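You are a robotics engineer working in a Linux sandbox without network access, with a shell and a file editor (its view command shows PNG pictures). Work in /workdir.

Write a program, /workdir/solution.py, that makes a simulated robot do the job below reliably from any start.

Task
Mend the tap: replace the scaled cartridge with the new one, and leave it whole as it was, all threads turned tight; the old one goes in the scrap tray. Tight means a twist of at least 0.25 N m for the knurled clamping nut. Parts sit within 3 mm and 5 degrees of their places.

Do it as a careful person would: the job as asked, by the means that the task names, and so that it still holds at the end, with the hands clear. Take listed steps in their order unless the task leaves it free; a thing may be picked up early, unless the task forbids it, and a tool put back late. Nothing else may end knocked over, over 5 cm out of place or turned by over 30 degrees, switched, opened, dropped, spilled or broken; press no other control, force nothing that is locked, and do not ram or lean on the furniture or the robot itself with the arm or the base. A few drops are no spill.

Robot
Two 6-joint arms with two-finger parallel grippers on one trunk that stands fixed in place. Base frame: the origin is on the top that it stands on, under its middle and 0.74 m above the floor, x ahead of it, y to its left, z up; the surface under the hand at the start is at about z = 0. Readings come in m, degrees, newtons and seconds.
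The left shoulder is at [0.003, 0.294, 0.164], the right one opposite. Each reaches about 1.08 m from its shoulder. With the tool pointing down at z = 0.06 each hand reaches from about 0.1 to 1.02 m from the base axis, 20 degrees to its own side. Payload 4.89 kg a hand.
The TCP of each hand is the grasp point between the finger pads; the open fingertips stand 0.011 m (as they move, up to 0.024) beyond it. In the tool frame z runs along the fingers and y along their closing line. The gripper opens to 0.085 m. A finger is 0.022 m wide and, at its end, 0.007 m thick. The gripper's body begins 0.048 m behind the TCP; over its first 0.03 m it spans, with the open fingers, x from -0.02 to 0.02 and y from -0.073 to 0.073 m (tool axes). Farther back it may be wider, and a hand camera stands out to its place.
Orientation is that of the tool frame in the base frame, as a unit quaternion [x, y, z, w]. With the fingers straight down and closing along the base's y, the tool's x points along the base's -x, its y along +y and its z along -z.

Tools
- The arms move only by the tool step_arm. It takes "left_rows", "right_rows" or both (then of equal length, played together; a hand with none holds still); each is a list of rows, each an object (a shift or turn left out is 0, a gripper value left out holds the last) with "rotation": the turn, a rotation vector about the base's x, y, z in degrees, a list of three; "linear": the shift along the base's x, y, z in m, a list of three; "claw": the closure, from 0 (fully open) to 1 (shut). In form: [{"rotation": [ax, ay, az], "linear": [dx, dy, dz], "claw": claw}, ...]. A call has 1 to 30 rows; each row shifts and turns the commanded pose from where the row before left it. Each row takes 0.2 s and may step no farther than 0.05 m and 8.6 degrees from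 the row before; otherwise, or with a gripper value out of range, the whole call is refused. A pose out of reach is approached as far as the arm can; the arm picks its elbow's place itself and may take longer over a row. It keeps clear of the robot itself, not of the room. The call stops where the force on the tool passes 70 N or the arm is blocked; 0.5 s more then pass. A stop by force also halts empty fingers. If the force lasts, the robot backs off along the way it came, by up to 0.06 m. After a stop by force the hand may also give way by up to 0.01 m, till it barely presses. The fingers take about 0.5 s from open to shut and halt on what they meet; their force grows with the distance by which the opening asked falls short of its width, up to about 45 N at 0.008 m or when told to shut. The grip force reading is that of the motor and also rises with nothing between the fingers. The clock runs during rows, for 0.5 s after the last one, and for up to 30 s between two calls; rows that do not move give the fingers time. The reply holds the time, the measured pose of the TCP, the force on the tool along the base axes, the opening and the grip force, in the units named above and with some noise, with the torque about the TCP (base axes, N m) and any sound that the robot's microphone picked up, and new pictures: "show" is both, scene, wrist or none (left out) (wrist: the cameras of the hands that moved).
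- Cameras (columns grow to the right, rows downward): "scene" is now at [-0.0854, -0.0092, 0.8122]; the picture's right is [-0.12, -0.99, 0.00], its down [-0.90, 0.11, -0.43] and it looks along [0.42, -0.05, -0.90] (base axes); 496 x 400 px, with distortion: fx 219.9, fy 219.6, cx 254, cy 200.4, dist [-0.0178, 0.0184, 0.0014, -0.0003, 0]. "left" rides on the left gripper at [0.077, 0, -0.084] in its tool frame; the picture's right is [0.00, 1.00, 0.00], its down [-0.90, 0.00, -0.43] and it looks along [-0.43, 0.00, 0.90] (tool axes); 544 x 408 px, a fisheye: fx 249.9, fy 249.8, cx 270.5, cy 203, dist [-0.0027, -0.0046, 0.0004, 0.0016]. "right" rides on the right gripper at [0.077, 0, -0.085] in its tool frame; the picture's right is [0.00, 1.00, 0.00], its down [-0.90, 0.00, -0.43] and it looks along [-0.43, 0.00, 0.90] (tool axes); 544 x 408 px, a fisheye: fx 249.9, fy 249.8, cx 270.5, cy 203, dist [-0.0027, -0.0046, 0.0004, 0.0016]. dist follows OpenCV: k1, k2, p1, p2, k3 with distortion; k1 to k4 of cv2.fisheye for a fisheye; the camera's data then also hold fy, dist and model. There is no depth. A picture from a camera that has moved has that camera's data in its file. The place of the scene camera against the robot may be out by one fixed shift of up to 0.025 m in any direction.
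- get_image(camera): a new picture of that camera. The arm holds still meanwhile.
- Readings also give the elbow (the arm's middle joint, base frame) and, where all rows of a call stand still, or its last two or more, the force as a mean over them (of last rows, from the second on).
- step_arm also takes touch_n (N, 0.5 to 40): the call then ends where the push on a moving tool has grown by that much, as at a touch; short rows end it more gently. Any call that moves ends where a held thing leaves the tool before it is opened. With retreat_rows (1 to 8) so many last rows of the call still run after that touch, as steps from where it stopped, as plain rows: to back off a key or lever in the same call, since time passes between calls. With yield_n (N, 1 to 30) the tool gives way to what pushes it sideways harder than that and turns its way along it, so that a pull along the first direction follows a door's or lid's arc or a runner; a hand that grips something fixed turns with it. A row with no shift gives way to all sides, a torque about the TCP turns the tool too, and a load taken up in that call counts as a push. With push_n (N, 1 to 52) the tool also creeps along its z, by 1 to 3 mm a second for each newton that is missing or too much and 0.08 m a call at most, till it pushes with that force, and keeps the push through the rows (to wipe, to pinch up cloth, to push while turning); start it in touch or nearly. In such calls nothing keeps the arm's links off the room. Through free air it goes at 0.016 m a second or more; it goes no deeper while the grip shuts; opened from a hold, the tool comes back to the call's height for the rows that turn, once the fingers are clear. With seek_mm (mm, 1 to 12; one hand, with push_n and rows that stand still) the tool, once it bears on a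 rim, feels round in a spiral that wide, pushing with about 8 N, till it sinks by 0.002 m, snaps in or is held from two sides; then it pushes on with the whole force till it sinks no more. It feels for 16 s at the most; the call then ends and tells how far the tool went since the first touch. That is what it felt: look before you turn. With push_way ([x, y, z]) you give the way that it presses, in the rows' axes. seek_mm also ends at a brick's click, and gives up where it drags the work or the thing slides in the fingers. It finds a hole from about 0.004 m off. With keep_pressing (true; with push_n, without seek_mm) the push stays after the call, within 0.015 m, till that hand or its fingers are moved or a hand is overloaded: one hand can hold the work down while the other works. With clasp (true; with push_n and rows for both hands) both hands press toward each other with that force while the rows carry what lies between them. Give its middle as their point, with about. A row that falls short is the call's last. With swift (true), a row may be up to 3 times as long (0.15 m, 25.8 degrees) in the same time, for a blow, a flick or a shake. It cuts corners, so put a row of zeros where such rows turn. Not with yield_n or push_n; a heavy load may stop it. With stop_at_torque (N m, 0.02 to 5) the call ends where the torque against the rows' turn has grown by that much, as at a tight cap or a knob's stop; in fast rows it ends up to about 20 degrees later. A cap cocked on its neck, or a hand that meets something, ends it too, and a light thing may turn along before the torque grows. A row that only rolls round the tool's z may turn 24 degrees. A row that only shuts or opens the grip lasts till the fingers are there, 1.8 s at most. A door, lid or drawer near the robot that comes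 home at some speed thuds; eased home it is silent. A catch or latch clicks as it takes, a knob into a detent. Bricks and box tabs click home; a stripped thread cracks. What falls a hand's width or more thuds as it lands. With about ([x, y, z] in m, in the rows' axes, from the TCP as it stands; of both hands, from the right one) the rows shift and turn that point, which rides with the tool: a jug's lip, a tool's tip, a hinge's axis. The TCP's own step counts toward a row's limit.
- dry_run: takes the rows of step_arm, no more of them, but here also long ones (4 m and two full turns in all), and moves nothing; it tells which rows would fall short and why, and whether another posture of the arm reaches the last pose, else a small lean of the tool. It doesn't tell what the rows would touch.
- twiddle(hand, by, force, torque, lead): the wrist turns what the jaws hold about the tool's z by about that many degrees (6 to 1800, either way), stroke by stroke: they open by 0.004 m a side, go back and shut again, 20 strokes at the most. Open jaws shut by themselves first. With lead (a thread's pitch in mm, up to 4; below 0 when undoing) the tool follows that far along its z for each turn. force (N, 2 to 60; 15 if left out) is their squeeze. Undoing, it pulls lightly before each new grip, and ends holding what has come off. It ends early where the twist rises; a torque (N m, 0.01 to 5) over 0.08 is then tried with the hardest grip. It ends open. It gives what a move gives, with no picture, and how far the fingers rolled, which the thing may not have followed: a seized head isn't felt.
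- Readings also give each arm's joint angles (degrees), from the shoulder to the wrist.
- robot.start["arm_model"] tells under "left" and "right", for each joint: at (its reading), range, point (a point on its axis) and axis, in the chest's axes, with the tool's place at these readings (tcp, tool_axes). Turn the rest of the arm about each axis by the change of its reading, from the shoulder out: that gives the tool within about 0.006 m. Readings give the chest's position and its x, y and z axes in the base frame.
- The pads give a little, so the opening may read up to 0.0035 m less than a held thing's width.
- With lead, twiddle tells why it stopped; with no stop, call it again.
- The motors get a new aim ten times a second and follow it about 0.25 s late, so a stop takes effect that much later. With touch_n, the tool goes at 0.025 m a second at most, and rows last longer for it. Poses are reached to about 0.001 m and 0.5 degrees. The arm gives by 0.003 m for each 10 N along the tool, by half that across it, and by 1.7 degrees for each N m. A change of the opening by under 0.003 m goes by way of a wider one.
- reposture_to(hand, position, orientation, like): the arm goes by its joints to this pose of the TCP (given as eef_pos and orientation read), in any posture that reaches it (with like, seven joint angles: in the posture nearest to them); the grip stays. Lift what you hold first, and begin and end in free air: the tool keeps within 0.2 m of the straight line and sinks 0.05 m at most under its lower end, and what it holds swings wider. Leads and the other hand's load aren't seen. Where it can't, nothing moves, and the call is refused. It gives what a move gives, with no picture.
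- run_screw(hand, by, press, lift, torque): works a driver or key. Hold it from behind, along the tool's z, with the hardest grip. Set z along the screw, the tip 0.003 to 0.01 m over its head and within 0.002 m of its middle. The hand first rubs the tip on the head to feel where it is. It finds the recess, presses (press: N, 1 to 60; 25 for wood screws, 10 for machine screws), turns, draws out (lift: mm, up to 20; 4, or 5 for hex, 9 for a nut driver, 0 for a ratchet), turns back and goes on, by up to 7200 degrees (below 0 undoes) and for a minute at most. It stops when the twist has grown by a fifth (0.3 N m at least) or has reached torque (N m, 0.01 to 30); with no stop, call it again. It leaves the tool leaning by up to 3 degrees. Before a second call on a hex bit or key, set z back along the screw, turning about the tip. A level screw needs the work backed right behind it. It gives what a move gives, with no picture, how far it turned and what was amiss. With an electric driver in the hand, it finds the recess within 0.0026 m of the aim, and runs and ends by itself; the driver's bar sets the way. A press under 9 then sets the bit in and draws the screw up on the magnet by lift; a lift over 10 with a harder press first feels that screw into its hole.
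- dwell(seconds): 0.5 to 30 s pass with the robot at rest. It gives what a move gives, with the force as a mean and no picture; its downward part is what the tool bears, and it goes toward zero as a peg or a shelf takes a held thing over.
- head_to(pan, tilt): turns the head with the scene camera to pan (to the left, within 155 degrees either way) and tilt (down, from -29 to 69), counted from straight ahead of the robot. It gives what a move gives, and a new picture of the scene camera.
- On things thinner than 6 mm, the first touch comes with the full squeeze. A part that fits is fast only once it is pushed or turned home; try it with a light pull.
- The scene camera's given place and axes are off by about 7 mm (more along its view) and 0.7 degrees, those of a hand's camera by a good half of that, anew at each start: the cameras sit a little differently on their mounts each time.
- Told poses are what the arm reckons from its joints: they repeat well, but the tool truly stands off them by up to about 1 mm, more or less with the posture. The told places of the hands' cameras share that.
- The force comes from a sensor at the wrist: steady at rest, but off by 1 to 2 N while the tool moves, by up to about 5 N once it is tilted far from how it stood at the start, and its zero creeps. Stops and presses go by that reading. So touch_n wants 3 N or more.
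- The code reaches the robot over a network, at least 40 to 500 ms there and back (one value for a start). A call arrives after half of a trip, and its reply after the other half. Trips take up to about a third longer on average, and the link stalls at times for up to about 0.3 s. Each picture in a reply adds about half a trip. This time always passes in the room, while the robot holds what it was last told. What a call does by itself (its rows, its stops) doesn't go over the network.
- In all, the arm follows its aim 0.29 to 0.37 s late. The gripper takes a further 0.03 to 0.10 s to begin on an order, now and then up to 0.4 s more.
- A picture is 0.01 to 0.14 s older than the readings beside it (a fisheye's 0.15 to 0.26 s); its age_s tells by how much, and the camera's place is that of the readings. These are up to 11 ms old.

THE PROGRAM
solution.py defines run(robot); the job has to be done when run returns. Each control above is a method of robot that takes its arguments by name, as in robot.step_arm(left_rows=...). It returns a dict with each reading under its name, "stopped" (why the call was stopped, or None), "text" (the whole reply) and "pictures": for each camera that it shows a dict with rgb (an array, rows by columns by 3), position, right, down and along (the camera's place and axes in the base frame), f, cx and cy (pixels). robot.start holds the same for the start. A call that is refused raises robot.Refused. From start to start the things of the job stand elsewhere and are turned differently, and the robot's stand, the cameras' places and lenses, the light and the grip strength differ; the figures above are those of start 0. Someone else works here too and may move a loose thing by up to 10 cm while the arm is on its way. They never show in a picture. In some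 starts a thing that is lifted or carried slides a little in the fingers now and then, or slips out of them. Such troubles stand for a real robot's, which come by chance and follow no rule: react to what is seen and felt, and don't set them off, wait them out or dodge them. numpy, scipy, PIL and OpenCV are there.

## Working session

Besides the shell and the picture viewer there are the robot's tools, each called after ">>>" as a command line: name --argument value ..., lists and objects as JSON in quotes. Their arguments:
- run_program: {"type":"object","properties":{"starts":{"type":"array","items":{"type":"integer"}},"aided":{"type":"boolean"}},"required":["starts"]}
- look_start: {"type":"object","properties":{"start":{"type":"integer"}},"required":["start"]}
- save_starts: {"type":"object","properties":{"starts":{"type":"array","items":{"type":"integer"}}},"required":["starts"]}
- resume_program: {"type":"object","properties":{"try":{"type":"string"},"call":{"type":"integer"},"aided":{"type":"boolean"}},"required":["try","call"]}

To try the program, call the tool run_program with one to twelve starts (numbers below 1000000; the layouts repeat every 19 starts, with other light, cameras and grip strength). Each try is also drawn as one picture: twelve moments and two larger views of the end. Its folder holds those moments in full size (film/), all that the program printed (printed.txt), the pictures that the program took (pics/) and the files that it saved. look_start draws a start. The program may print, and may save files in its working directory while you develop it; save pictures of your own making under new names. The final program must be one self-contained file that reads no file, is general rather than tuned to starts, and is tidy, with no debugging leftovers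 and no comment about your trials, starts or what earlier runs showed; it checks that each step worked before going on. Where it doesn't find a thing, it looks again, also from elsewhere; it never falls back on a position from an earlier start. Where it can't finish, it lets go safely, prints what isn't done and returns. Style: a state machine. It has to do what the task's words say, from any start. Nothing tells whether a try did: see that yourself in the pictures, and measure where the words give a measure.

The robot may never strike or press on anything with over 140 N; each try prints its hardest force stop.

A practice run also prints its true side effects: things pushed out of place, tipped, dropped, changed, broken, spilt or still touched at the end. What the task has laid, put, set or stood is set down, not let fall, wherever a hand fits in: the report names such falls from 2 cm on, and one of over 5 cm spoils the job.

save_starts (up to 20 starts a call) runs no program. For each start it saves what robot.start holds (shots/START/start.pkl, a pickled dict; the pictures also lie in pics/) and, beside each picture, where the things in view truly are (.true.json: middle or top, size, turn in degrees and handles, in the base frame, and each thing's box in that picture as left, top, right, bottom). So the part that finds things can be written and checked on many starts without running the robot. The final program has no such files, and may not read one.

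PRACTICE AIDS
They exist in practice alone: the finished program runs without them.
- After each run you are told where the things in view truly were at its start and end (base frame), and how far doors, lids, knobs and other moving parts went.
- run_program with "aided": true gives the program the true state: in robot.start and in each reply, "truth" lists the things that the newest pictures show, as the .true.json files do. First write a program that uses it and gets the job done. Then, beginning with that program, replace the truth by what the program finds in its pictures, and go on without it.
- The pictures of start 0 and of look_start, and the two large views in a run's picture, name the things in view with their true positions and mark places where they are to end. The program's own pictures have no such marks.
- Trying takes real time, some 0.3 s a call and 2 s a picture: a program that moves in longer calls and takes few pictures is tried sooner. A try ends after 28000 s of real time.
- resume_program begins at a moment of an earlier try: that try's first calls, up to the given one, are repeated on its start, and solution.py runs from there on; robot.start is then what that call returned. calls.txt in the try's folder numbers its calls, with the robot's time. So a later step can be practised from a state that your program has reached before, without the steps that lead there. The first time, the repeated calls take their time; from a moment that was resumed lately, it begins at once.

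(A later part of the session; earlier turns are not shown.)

View /workdir/v1.png

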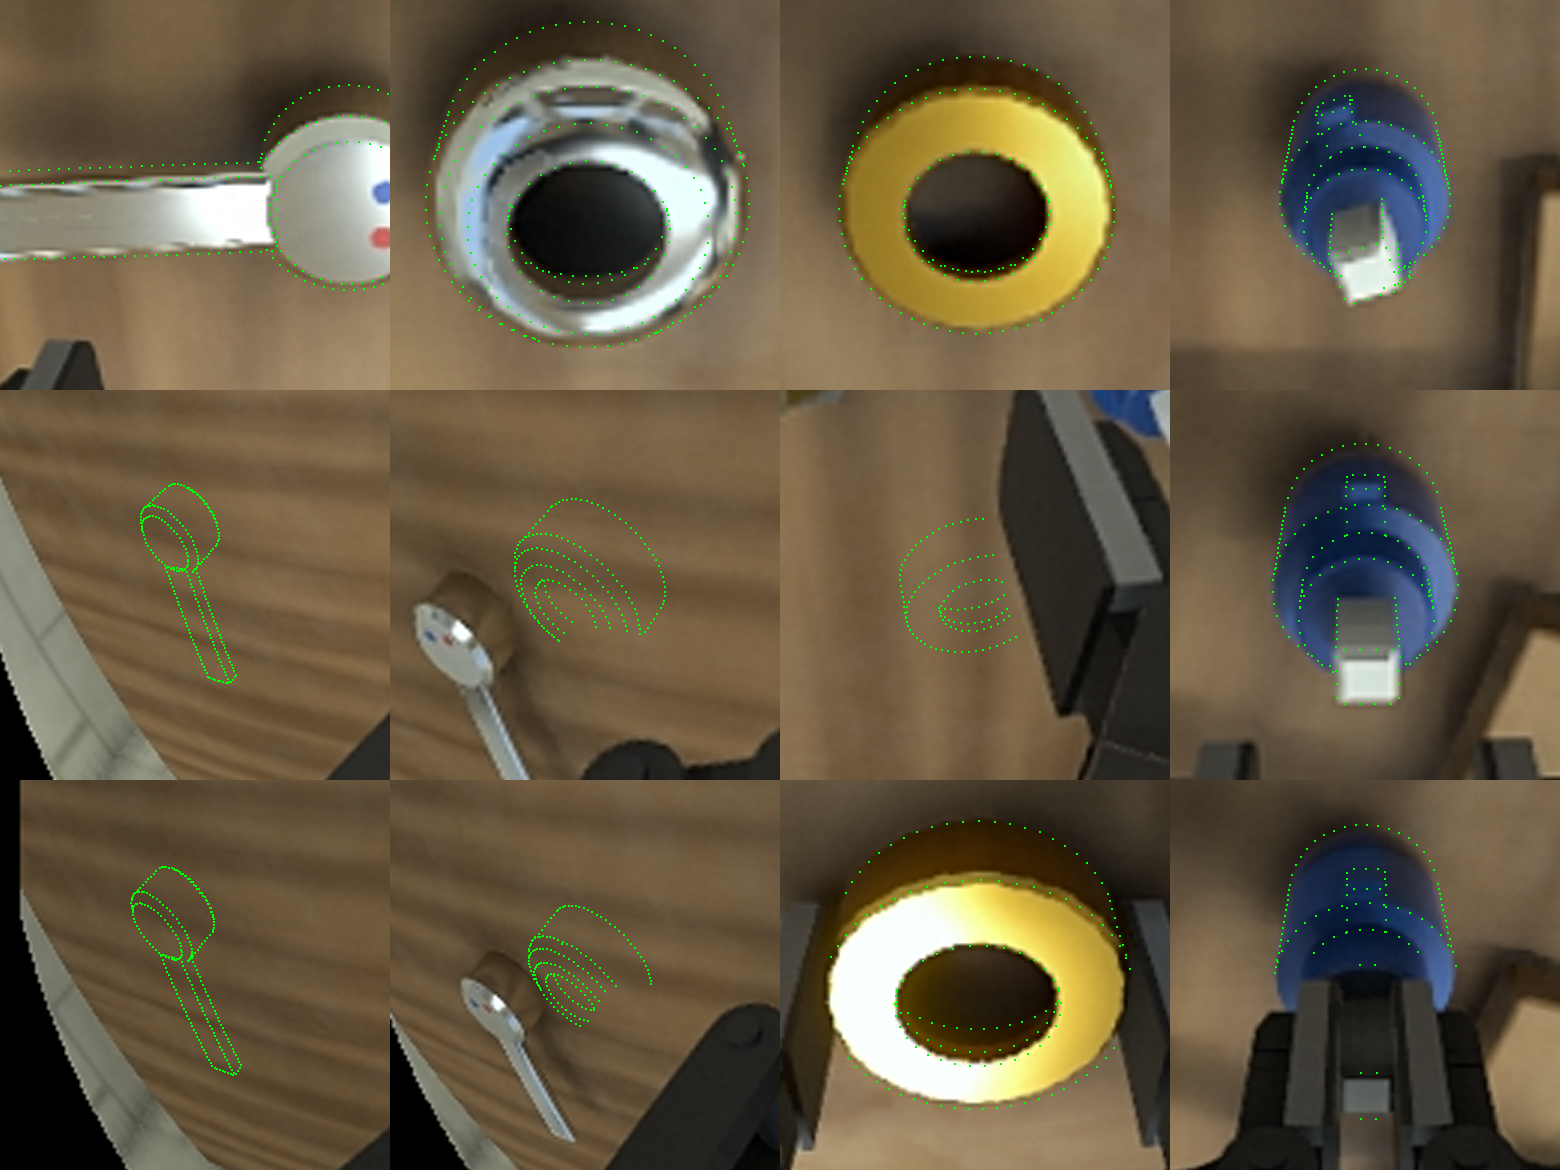

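```bash
cd /workdir && ls -la . src dev runs | head -120 && cat src/a_base.py src/b_view.py
```

```text
.:
total 7592
drwxr-xr-x  8 agent agent    4096 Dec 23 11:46 .
drwxr-xr-x 22 root  root     4096 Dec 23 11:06 ..
-rw-r--r--  1 agent agent 5281694 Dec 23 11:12 all_scene.png
drwxr-xr-x  2 agent agent    4096 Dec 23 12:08 dev
drwxr-xr-x  2 agent agent    4096 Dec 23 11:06 pics
drwxr-xr-x 31 agent agent    4096 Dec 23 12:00 runs
drwxr-xr-x 21 agent agent    4096 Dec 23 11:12 shots
-rw-r--r--  1 agent agent   15079 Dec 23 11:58 solution.py
drwxr-xr-x  2 agent agent    4096 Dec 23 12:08 src
drwxr-xr-x  3 agent agent    4096 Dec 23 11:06 start0
-rw-r--r--  1 agent agent 1328918 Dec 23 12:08 v1.png
-rw-r--r--  1 agent agent 1102422 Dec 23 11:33 v2.png

dev:
total 88
drwxr-xr-x 2 agent agent 4096 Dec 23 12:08 .
drwxr-xr-x 8 agent agent 4096 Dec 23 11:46 ..
-rw-r--r-- 1 agent agent 2558 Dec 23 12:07 cal.pkl
-rw-r--r-- 1 agent agent 1422 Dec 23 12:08 common.py
-rw-r--r-- 1 agent agent  991 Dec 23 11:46 dbg.py
-rw-r--r-- 1 agent agent  810 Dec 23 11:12 e1.py
-rw-r--r-- 1 agent agent 4698 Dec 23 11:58 e10.py
-rw-r--r-- 1 agent agent  535 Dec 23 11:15 e2.py
-rw-r--r-- 1 agent agent 1317 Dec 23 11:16 e3.py
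-rw-r--r-- 1 agent agent  640 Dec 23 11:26 e4.py
-rw-r--r-- 1 agent agent 1323 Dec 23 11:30 e5.py
-rw-r--r-- 1 agent agent 1264 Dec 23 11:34 e6.py
-rw-r--r-- 1 agent agent 1197 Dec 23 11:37 e7.py
-rw-r--r-- 1 agent agent 1514 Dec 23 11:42 e8.py
-rw-r--r-- 1 agent agent 1431 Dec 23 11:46 e9.py
-rw-r--r-- 1 agent agent 2894 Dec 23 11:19 lib0.py
-rw-r--r-- 1 agent agent  802 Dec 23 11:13 mont.py
-rw-r--r-- 1 agent agent  397 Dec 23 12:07 t1.py
-rw-r--r-- 1 agent agent 1122 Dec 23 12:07 t2.py
-rw-r--r-- 1 agent agent  533 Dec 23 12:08 t3.py
-rw-r--r-- 1 agent agent  305 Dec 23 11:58 tail.py

runs:
total 124
drwxr-xr-x 31 agent agent 4096 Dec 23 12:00 .
drwxr-xr-x  8 agent agent 4096 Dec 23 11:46 ..
drwxr-xr-x  4 agent agent 4096 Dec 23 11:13 002_start0
drwxr-xr-x  4 agent agent 4096 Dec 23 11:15 003_start0
drwxr-xr-x  4 agent agent 4096 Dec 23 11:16 004_start0
drwxr-xr-x  4 agent agent 4096 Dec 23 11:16 004_start1
drwxr-xr-x  4 agent agent 4096 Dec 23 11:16 004_start2
drwxr-xr-x  4 agent agent 4096 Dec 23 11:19 005_start0
drwxr-xr-x  4 agent agent 4096 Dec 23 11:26 006_start0
drwxr-xr-x  4 agent agent 4096 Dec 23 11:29 007_start0
drwxr-xr-x  4 agent agent 4096 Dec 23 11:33 008_start0
drwxr-xr-x  4 agent agent 4096 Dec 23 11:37 009_start0
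drwxr-xr-x  4 agent agent 4096 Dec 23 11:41 010_start0
drwxr-xr-x  4 agent agent 4096 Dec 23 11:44 011_start0
drwxr-xr-x  4 agent agent 4096 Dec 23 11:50 012_start0
drwxr-xr-x  4 agent agent 4096 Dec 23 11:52 013_start11
drwxr-xr-x  4 agent agent 4096 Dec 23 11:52 013_start17
drwxr-xr-x  4 agent agent 4096 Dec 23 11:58 013_start2
drwxr-xr-x  4 agent agent 4096 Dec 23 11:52 013_start5
drwxr-xr-x  4 agent agent 4096 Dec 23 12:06 014_start1
drwxr-xr-x  4 agent agent 4096 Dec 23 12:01 014_start11
drwxr-xr-x  4 agent agent 4096 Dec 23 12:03 014_start12
drwxr-xr-x  4 agent agent 4096 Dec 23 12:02 014_start13
drwxr-xr-x  4 agent agent 4096 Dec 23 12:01 014_start16
drwxr-xr-x  4 agent agent 4096 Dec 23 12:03 014_start17
drwxr-xr-x  4 agent agent 4096 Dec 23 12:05 014_start3
drwxr-xr-x  4 agent agent 4096 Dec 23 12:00 014_start4
drwxr-xr-x  4 agent agent 4096 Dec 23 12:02 014_start5
drwxr-xr-x  4 agent agent 4096 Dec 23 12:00 014_start6
drwxr-xr-x  4 agent agent 4096 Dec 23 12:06 014_start7
drwxr-xr-x  4 agent agent 4096 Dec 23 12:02 014_start8

src:
total 40
drwxr-xr-x 2 agent agent 4096 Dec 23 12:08 .
drwxr-xr-x 8 agent agent 4096 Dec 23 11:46 ..
-rw-r--r-- 1 agent agent 2246 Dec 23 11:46 a_base.py
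-rw-r--r-- 1 agent agent 3615 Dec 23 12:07 b_view.py
-rw-r--r-- 1 agent agent 4393 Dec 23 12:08 c0_parts.py
-rw-r--r-- 1 agent agent 3167 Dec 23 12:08 c1_fit.py
-rw-r--r-- 1 agent agent 1914 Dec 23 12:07 c2_find.py
-rw-r--r-- 1 agent agent 6839 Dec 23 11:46 d_hand.py
"""Mend a mixer tap: swap its scaled cartridge for the new one and close it up again.

Lengths are in metres and angles in degrees. A pose is a 4 x 4 matrix in the base frame.
A part's own frame has its origin in the middle of its foot and z up along its axis.
"""
import cv2
import numpy as np
from scipy import ndimage
from scipy.optimize import least_squares
from scipy.spatial.transform import Rotation


class Setback(Exception):
    """A step did not work; the state machine takes stock and tries again."""


class Dropped(Setback):
    """What the hand carried has left the fingers."""


# ---------------------------------------------------------------- poses

X, Y, Z = np.eye(3)


def shift(x=0.0, y=0.0, z=0.0):
    pose = np.eye(4)
    pose[:3, 3] = x, y, z
    return pose


def turn(vector):
    """The pose that turns by a rotation vector."""
    pose = np.eye(4)
    pose[:3, :3] = cv2.Rodrigues(np.radians(np.asarray(vector, float)))[0]
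    return pose


def turn_between(first, second):
    return Rotation.from_matrix(second[:3, :3] @ first[:3, :3].T).as_rotvec(degrees=True)


def inverse(pose):
    return np.linalg.inv(pose)


def carry_points(pose, points):
    return np.asarray(points) @ pose[:3, :3].T + pose[:3, 3]


def at_height(pose, z):
    return shift(z=z - pose[2, 3]) @ pose


def length(vector):
    return np.linalg.norm(vector, axis=-1)


def unit(vector):
    return vector / np.maximum(length(vector), 1e-12)[..., None]


def wrap(angle, period=360.0):
    return (angle + period / 2) % period - period / 2


def bearing(vector):
    return np.degrees(np.arctan2(vector[1], vector[0]))


def lean(pose):
    """How far the pose's z stands off the vertical."""
    return np.degrees(np.arccos(np.clip(pose[2, 2], -1, 1)))


def split_turn(pose):
    """The pose's turn as a yaw about the vertical, followed by a swing about a level axis."""
    axis = np.cross(Z, pose[:3, 2])
    swing = (unit(axis) if length(axis) > 1e-9 else X) * lean(pose)
    return bearing((turn(-swing) @ pose)[:3, 0]), swing


def upright(place, yaw=0.0, z=0.0):
    return shift(place[0], place[1], z) @ turn(Z * yaw)


FINGERS_DOWN = turn(Y * 180)


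def hand_down(place, yaw, z):
    return upright(place, yaw, z) @ FINGERS_DOWN


# ---------------------------------------------------------------- pictures

class View:
    """A picture of the hand's fisheye camera, with the geometry that goes with it."""

    def __init__(self, picture, mount_error, tool, opening):
        self.told = shift(*picture["position"])
        self.told[:3, :3] = np.column_stack([picture[axis] for axis in ("right", "down", "along")])
        self.pose = self.told @ mount_error
        self.tool, self.opening = tool.copy(), opening
        self.focal = np.array([picture["f"], picture["fy"]])
        self.middle = np.array([picture["cx"], picture["cy"]])
        self.bend = np.append(np.asarray(picture["dist"])[::-1], 1.0)
        self.rgb = np.asarray(picture["rgb"], np.float32)
        self.tones = np.log(cv2.GaussianBlur(self.rgb, (0, 0), 0.7) + 12)

    def project(self, points):
        local = (np.asarray(points) - self.pose[:3, 3]) @ self.pose[:3, :3]
        aside = np.hypot(local[..., 0], local[..., 1]) + 1e-12
        angle = np.arctan2(aside, local[..., 2])
        spread = angle * np.polyval(self.bend, np.minimum(angle, 1.4) ** 2) / aside
        return self.middle + self.focal * local[..., :2] * spread[..., None]

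    def frames(self, pixels):
        size = np.array(self.rgb.shape[1::-1])
        return (np.all((pixels > 3) & (pixels < size - 4), axis=-1)
                & (length(pixels - self.middle) < 0.49 * size[0]))

    def sees(self, points, margin=0.002):
        """Which points are in the picture and not behind the hand."""
        eye = carry_points(inverse(self.tool), self.pose[:3, 3])
        local = carry_points(inverse(self.tool), points)
        seen = self.frames(self.project(points))
        for low, high in hand_boxes(self.opening):
            seen &= ~hidden_by_box(eye, local, low - margin, high + margin)
        return seen


def sample(image, pixels):
    grid = np.ascontiguousarray(pixels, np.float32)
    grid = grid.reshape(-1, pixels.shape[-2], 2)
    values = cv2.remap(image, grid, None, cv2.INTER_LINEAR, borderMode=cv2.BORDER_REPLICATE)
    return values.reshape(pixels.shape[:-1] + image.shape[2:])


def level_grid(low, high, cell, z):
    xs, ys = (np.arange(a, b + cell / 2, cell) for a, b in zip(low, high))
    return np.stack(np.meshgrid(xs, ys, [z], indexing="ij"), axis=-1)[:, :, 0]


def hidden_by_box(eye, points, low, high):
    ray = points - eye
    ray = np.where(np.abs(ray) < 1e-9, 1e-9, ray)
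    near, far = (low - eye) / ray, (high - eye) / ray
    enters, leaves = np.minimum(near, far).max(axis=-1), np.maximum(near, far).min(axis=-1)
    return (enters < leaves) & (enters < 1) & (leaves > 0)


def fingertip(opening):
    """How far the fingertips stand beyond the TCP: they swing on links as they shut."""
    link = 0.05715
    return 0.024 - link + np.sqrt(link ** 2 - (opening / 2 - 0.0056) ** 2)


def hand_boxes(opening):
    """The gripper as boxes in the tool frame: its body, and each finger's pad and links."""
    tip, gap = fingertip(opening), opening / 2
    finger = [((-0.011, gap, tip - 0.0375), (0.011, gap + 0.0075, tip)),
              ((-0.008, gap + 0.006, tip - 0.045), (0.008, gap + 0.014, tip - 0.004)),
              ((-0.0175, gap + 0.002, tip - 0.060), (0.0175, gap + 0.034, tip - 0.038)),
              ((-0.0195, gap / 2 + 0.002, -0.06), (0.0195, gap / 2 + 0.052, tip - 0.055))]
    boxes = [((-0.02, -0.073, -0.078), (0.02, 0.073, -0.052)), ((-0.038, -0.043, -0.15), (0.038, 0.043, -0.07))]
    for low, high in finger:
        boxes += [(low, high), ((low[0], -high[1], low[2]), (high[0], -low[1], high[2]))]
    return np.array(boxes)
```

```bash
cd /workdir && cat src/c0_parts.py src/c1_fit.py src/c2_find.py src/d_hand.py
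```

```text
# ---------------------------------------------------------------- the parts' shapes (in mm)

def lathe(*profile):
    """A round solid from its (radius, height) outline, which runs up on the outside.

    Gives its edges (point, direction, the two faces' normals, sharpness) and a test for inside.
    """
    profile = np.array(profile) / 1000
    sides = np.roll(profile, -1, axis=0) - profile
    normals = unit(sides[:, ::-1] * (1, -1))

    def spun(pair, angle):
        return np.array([pair[0] * np.cos(angle), pair[0] * np.sin(angle), pair[1]])

    edges = []
    for index, (corner, side) in enumerate(zip(profile, sides)):
        before, after = normals[index - 1], normals[index]
        for a in np.linspace(0, 2 * np.pi, int(2 * np.pi * corner[0] / EDGE_STEP), endpoint=False):
            edges.append((spun(corner, a), spun((1, 0), a + np.pi / 2), spun(before, a), spun(after, a),
                          before @ after < 0.9))
        count = round(length(side) / EDGE_STEP) if abs(side[1]) > 1e-6 else 0
        for a in np.radians(np.arange(0, 360, 10)):
            edges += [(spun(corner + side * (k + 0.5) / count, a), spun(unit(side), a),
                       spun(after, a - np.radians(5)), spun(after, a + np.radians(5)), False) for k in range(count)]

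    def inside(points):
        radius, height = length(points[..., :2]), points[..., 2]
        crossings = [((height > z) != (height > z + up)) & (radius < r + out * (height - z) / up)
                     for (r, z), (out, up) in zip(profile, sides) if abs(up) > 1e-6]
        return np.sum(crossings, axis=0) % 2 == 1

    return edges, inside


def block(middle, size, pitch=0.0):
    """A box, as edges and a test for inside."""
    pose, half = shift(*np.array(middle) / 1000) @ turn(Y * pitch), np.array(size) / 2000
    axes, edges = pose[:3, :3].T, []
    for a, b, c in ((0, 1, 2), (1, 2, 0), (2, 0, 1)):
        count = max(2, round(2 * half[a] / EDGE_STEP))
        for u, v in ((1, 1), (1, -1), (-1, 1), (-1, -1)):
            start = pose[:3, 3] + u * half[b] * axes[b] + v * half[c] * axes[c]
            edges += [(start + axes[a] * half[a] * ((2 * k + 1) / count - 1), axes[a], u * axes[b], v * axes[c], True)
                      for k in range(count)]
    return edges, lambda points: np.all(np.abs(carry_points(inverse(pose), points)) < half, axis=-1)


EDGE_STEP = 0.0025


class Shape:
    """Solids joined into one thing, which can tell what edges an eye sees on it."""

    CELL = 0.0005

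    def __init__(self, *solids):
        edges = [edge for own, _ in solids for edge in own]
        self.points, self.ways, self.faces_a, self.faces_b, self.sharp = map(np.array, zip(*edges))
        self.low, high = self.points.min(axis=0) - 0.002, self.points.max(axis=0) + 0.002
        self.middle = (self.low + high) / 2
        self.radius = length(self.points - self.middle).max()
        cells = np.moveaxis(np.indices(((high - self.low) / self.CELL).astype(int)), 0, -1)
        self.filled = np.any([inside(self.low + (cells + 0.5) * self.CELL) for _, inside in solids], axis=0)

    def holds(self, points):
        cells = np.clip(((points - self.low) / self.CELL).astype(int), 0, np.array(self.filled.shape) - 1)
        return self.filled[cells[..., 0], cells[..., 1], cells[..., 2]]

    def edges_seen(self, eye):
        sight = unit(eye - self.points)
        front_a, front_b = ((sight * faces).sum(axis=1) > 0 for faces in (self.faces_a, self.faces_b))
        shown = np.flatnonzero((front_a != front_b) | (front_a & self.sharp))
        start = self.points[shown] + 0.0006 * unit(self.faces_a[shown] + self.faces_b[shown])
        steps = 0.1 * np.linspace(0, 1, 24) ** 2
        return shown[~self.holds(start[:, None] + sight[shown, None] * steps[:, None]).any(axis=1)]


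LEVER_SHAPE = Shape(lathe((0, 0), (21, 0), (23, 2), (23, 25), (18.5, 29), (0, 29)),
                    block((57, 0, 30.6), (80, 19.5, 8), pitch=-8))
COVER_SHAPE = Shape(lathe((25.5, 0), (28, 0), (28, 21), (25, 25.5), (20, 28.4), (13.5, 28.4), (13.5, 22), (25.5, 20)))
NUT_SHAPE = Shape(lathe((21, 0), (24.4, 0), (24.4, 17.4), (13, 17.4), (13, 14), (21, 14)))
CARTRIDGE_SHAPE = Shape(lathe((0, 0), (17.5, 0), (17.5, 38), (12, 38), (12, 50), (0, 50)),
                        block((0, 0, 60), (10, 10, 20)), block((0, 0, 34), (7, 41, 8)))
BOARD_SHAPE = Shape(block((0, 0, 9), (110, 150, 18)))


# ---------------------------------------------------------------- fitting a shape to pictures

def outline(view, shape, pose):
    """The shape's edge points that the view shows: in the part's frame, as pixels, and their normals."""
    shown = shape.edges_seen(carry_points(inverse(pose), view.pose[:3, 3]))
    shown = shown[view.sees(carry_points(pose, shape.points[shown]))]
    pixels, ahead = (view.project(carry_points(pose, shape.points[shown] + step * shape.ways[shown]))
                     for step in (0, 0.0005))
    return shape.points[shown], pixels, unit(ahead - pixels)[:, ::-1] * (1, -1)


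def nearest_edges(view, pixels, normals, reach):
    """For each pixel, the way along its normal to the best edge within reach, and its worth."""
    steps = np.arange(-reach - 1, reach + 1.25, 0.5)
    along = normals[:, ::-1] * (1, -1)
    lines = pixels[:, None] + normals[:, None] * steps[:, None]
    colours = sum(sample(view.rgb, lines + aside * along[:, None]) for aside in (-1, 0, 1)) / 3
    slope = length(ndimage.gaussian_filter1d(colours, 1.2, axis=1, order=1, mode="nearest"))
    slope /= colours.mean(axis=(1, 2))[:, None] + 40
    left, middle, right = slope[:, :-2], slope[:, 1:-1], slope[:, 2:]
    peaks = middle * ((middle >= left) & (middle > right))
    best = np.argmax(np.sqrt(peaks) * np.exp(-(steps[1:-1] / reach) ** 2), axis=1)[:, None]
    left, middle, right, peak = (np.take_along_axis(v, best, axis=1)[:, 0] for v in (left, middle, right, peaks))
    fraction = np.clip((right - left) / (2 * (2 * middle - left - right) + 1e-9), -1, 1)
    return steps[1:-1][best[:, 0]] + 0.5 * fraction, peak ** 2 / (peak ** 2 + 0.025 ** 2)


ANY_WAY = (0.01, 0.01, 0.01, 20, 20, 20)
ON_ITS_FOOT = (0.01, 0.01, 1e-5, 0.01, 0.01, 20)


def refine(views, shape, guess, freedom, reaches=(5, 4, 3, 2.5, 2, 2)):
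    """Draw the pose onto the pictures' edges; freedom is how far it may shift and turn."""
    pivot = shift(*carry_points(guess, shape.middle))

    def moved(change):
        change = change * freedom
        return shift(*change[:3]) @ pivot @ turn(change[3:]) @ inverse(pivot) @ guess

    change = np.zeros(6)
    for reach in reaches:
        slopes, misses, worths = [], [], []
        nudged = [moved(change + 1e-3 * axis) for axis in np.eye(6)]
        for view in views:
            points, pixels, normals = outline(view, shape, moved(change))
            if len(points):
                miss, worth = nearest_edges(view, pixels, normals, reach)
                slopes.append(np.column_stack([((view.project(carry_points(pose, points)) - pixels) * normals).sum(axis=1)
                                               for pose in nudged]) / 1e-3)
                misses.append(miss)
                worths.append(worth)
        if not slopes:
            break
        slope, miss, worth = map(np.concatenate, (slopes, misses, worths))
        step = np.zeros(6)
        for _ in range(5):
            weighted = slope.T * worth / (1 + ((miss - slope @ step) / (0.3 * reach)) ** 2)
            step = np.linalg.solve(weighted @ slope + np.eye(6), weighted @ miss - change)
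        change += step
    return moved(change)


# ---------------------------------------------------------------- the tap and the camera's mount

DOT_HEIGHT = 0.139
DOT_SPACING = 0.012


def find_dots(view, place, z, reach):
    """The pixels of the blue and the red dot on the lever's hub near this place, or None."""
    cell = 0.0005
    grid = level_grid(place - reach, place + reach, cell, z)
    rgb = sample(view.rgb, view.project(grid))
    warmth = (rgb[..., 0] - rgb[..., 2]) / (rgb.sum(axis=-1) + 60)
    redness = (rgb[..., 0] - rgb[..., 1]) / (rgb.sum(axis=-1) + 60)
    rim = np.radians(np.arange(0, 360, 30))

    def spots(shade):
        shade = ndimage.gaussian_filter(shade, 1.5)
        around = [ndimage.shift(shade, 10 * np.array([np.cos(a), np.sin(a)]), order=0, mode="nearest") for a in rim]
        strength = (shade - np.max(around, axis=0)) * view.sees(grid)
        peaks = np.argwhere((strength == ndimage.maximum_filter(strength, 11)) & (strength > 0.025))
        return [(strength[tuple(peak)], peak) for peak in peaks]

    def middle(shade, peak):
        cells = np.moveaxis(np.indices(shade.shape), 0, -1)
        for _ in range(3):
            apart = length(cells - peak)
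            floor, top = np.median(shade[abs(apart - 10) < 1]), np.median(shade[apart < 3])
            weight = np.clip((shade - floor) / (top - floor + 1e-9), 0.3, 0.8) - 0.3
            peak = np.array(ndimage.center_of_mass((weight + 1e-9) * (apart < 9)))
        return grid[0, 0] + np.append(peak * cell, 0)

    reds = spots(redness)
    pairs = [(blue_strength * red_strength, blue, red) for blue_strength, blue in spots(-warmth)
             for red_strength, red in reds if abs(length(blue - red) * cell - DOT_SPACING) < 0.003]
    if not pairs:
        return None
    _, blue, red = max(pairs, key=lambda pair: pair[0])
    return view.project(np.array([middle(rgb[..., 2] - rgb[..., 0], blue), middle(rgb[..., 0] - rgb[..., 1], red)]))


# ---------------------------------------------------------------- the arm

FULL_OPENING = 0.085
FULL_SQUEEZE = 0.009


class Hand:
    """One arm: its last readings, the pose that it was last told, and its moves."""

    def __init__(self, robot, side):
        self.robot, self.side = robot, side
        model = robot.start["arm_model"][side]
        self.foot = np.array(model["point"][0][:2])
        self.side_step = abs(np.dot(np.subtract(model["tcp"], model["point"][0]), model["axis"][1]))
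        self.roll_sense = np.sign(model["axis"][0][2])
        self.mount_error = np.eye(4)
        self.least_opening = None
        self.read(robot.start)
        self.aim = self.pose.copy()

    def read(self, reply):
        self.pose = shift(*reply[self.side + "_eef_pos"])
        self.pose[:3, :3] = Rotation.from_quat(reply[self.side + "_orientation"]).as_matrix()
        self.force = np.array(reply[self.side + "_contact_force"])
        self.moment = np.array(reply[self.side + "_moment"])
        self.opening = reply[self.side + "_gripper_width"]
        self.roll = -self.roll_sense * reply[self.side + "_joint angles"][-1]
        self.stopped = reply["stopped"]
        self.text = reply["text"]

    @property
    def place(self):
        return self.pose[:2, 3]

    @property
    def height(self):
        return self.pose[2, 3]

    def middle_yaw(self, place):
        """The yaw of the downward hand at this place when its wrist is in mid range."""
        reach = np.asarray(place[:2]) - self.foot
        aside = np.degrees(np.arcsin(min(1.0, self.side_step / length(reach))))
        return bearing(reach) - self.roll_sense * aside

    def look(self):
        picture = self.robot.get_image(camera=self.side)["pictures"][self.side]
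        return View(picture, self.mount_error, self.pose, self.opening)

    def rows(self, poses, openings=None):
        rows, before = [], self.aim
        for index, pose in enumerate(poses):
            rows.append({"linear": (pose[:3, 3] - before[:3, 3]).tolist(),
                         "rotation": turn_between(before, pose).tolist()})
            if openings is not None:
                rows[-1]["claw"] = float(np.clip(1 - openings[index] / FULL_OPENING, 0, 1))
            before = pose
        return {self.side + "_rows": rows}

    def play(self, poses, openings=None, **options):
        """Step through the poses. Tells whether a stop ended that early."""
        for first in range(0, len(poses), 30):
            batch = poses[first:first + 30]
            widths = None if openings is None else openings[first:first + 30]
            self.read(self.robot.step_arm(**self.rows(batch, widths), **options))
            fell_short = "as far as the arm can" in self.text
            if self.stopped and "row's line" in self.stopped:
                way = unit(batch[-1][:3, 3] - self.aim[:3, 3])
                self.aim = shift(*way * np.dot(way, self.pose[:3, 3] - self.aim[:3, 3])) @ self.aim
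            else:
                self.aim = (self.pose if self.stopped or fell_short else batch[-1]).copy()
            if self.least_opening is not None and (
                    self.opening < self.least_opening or "left the tool" in (self.stopped or "")):
                self.least_opening = None
                raise Dropped("the part left the fingers")
            if fell_short:
                raise Setback("a pose was out of reach")
            if self.stopped:
                return True
        return False

    def line(self, start, goal, step, turn_step, start_roll=None):
        """Poses from start to goal, turning the way round that the wrist's range allows."""
        yaws, swings = zip(*(split_turn(pose @ FINGERS_DOWN) for pose in (start, goal)))
        middles = [self.middle_yaw(pose[:3, 3] - WRIST_BACK * pose[:3, 2]) for pose in (start, goal)]
        near = middles[0] + (start_roll or 0.0)
        yaws = near + wrap(yaws[0] - near), middles[1] + wrap(yaws[1] - middles[1])
        angle = abs(yaws[1] - yaws[0]) + length(swings[1] - swings[0])
        count = int(np.ceil(max(length(goal[:3, 3] - start[:3, 3]) / step, angle / turn_step, 1e-3)))
        return [shift(*(1 - s) * start[:3, 3] + s * goal[:3, 3])
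                @ turn((1 - s) * swings[0] + s * swings[1])
                @ turn(Z * ((1 - s) * yaws[0] + s * yaws[1])) @ FINGERS_DOWN
                for s in np.arange(1, count + 1) / count]

    def move(self, *goals, step=0.04, opening=None):
        """Go through free air by straight lines, with a short rest at each corner."""
        poses, start, roll = [], self.aim, self.roll
        empty = self.least_opening is None
        for goal in goals:
            poses += self.line(start, goal, step, 20.0 if empty else 8.0, roll) + [goal]
            start, roll = goal, None
        openings = None if opening is None else [opening] * len(poses)
        if self.play(poses[:-1], openings, **({"swift": True} if empty else {})):
            raise Setback("the arm was stopped on its way")

    def settle(self, goal, within=0.0004):
        """Work off what the arm's own error leaves between it and the goal."""
        for _ in range(3):
            error, twist = goal[:3, 3] - self.pose[:3, 3], turn_between(self.pose, goal)
            if length(error[:2]) < within and length(twist) < 0.5:
                break
            aim = turn(0.6 * twist) @ self.aim
            aim[:3, 3] = self.aim[:3, 3] + 0.6 * error
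            self.play([aim])

    def nudge(self, x=0.0, y=0.0, z=0.0, rest=2):
        """A small shift, then a rest that gives a steady force reading."""
        self.play([shift(x, y, z) @ self.aim] * (1 + rest))

    def feel(self, travel, force=4.0, step=0.003):
        """Shift slowly by the travel, or until something is touched. Tells whether it was."""
        count = max(1, int(np.ceil(length(travel) / step)))
        return self.play([shift(*travel * (k + 1) / count) @ self.aim for k in range(count)], touch_n=force)

    def twist(self, angle, rise=0.0, step=22.5, **options):
        """Turn about the vertical, anticlockwise as seen from above, while rising."""
        count = max(1, int(np.ceil(abs(angle) / step)))
        return self.play([shift(z=rise * s) @ self.aim @ turn(-Z * angle * s)
                          for s in np.arange(1, count + 1) / count], **options)

    def close_on(self, width, squeeze=FULL_SQUEEZE):
        """Shut gently on a thing of this width. Tells whether such a thing is now held."""
        openings = list(np.linspace(self.opening, width, 4)[1:]) + [max(0.0, width - squeeze)] * 2
        self.play([self.aim] * len(openings), openings)
        return abs(self.opening - width) < 0.0035

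    def open_to(self, opening):
        self.least_opening = None
        self.play([self.aim] * 2, [min(opening, self.opening + 0.003), opening])
```

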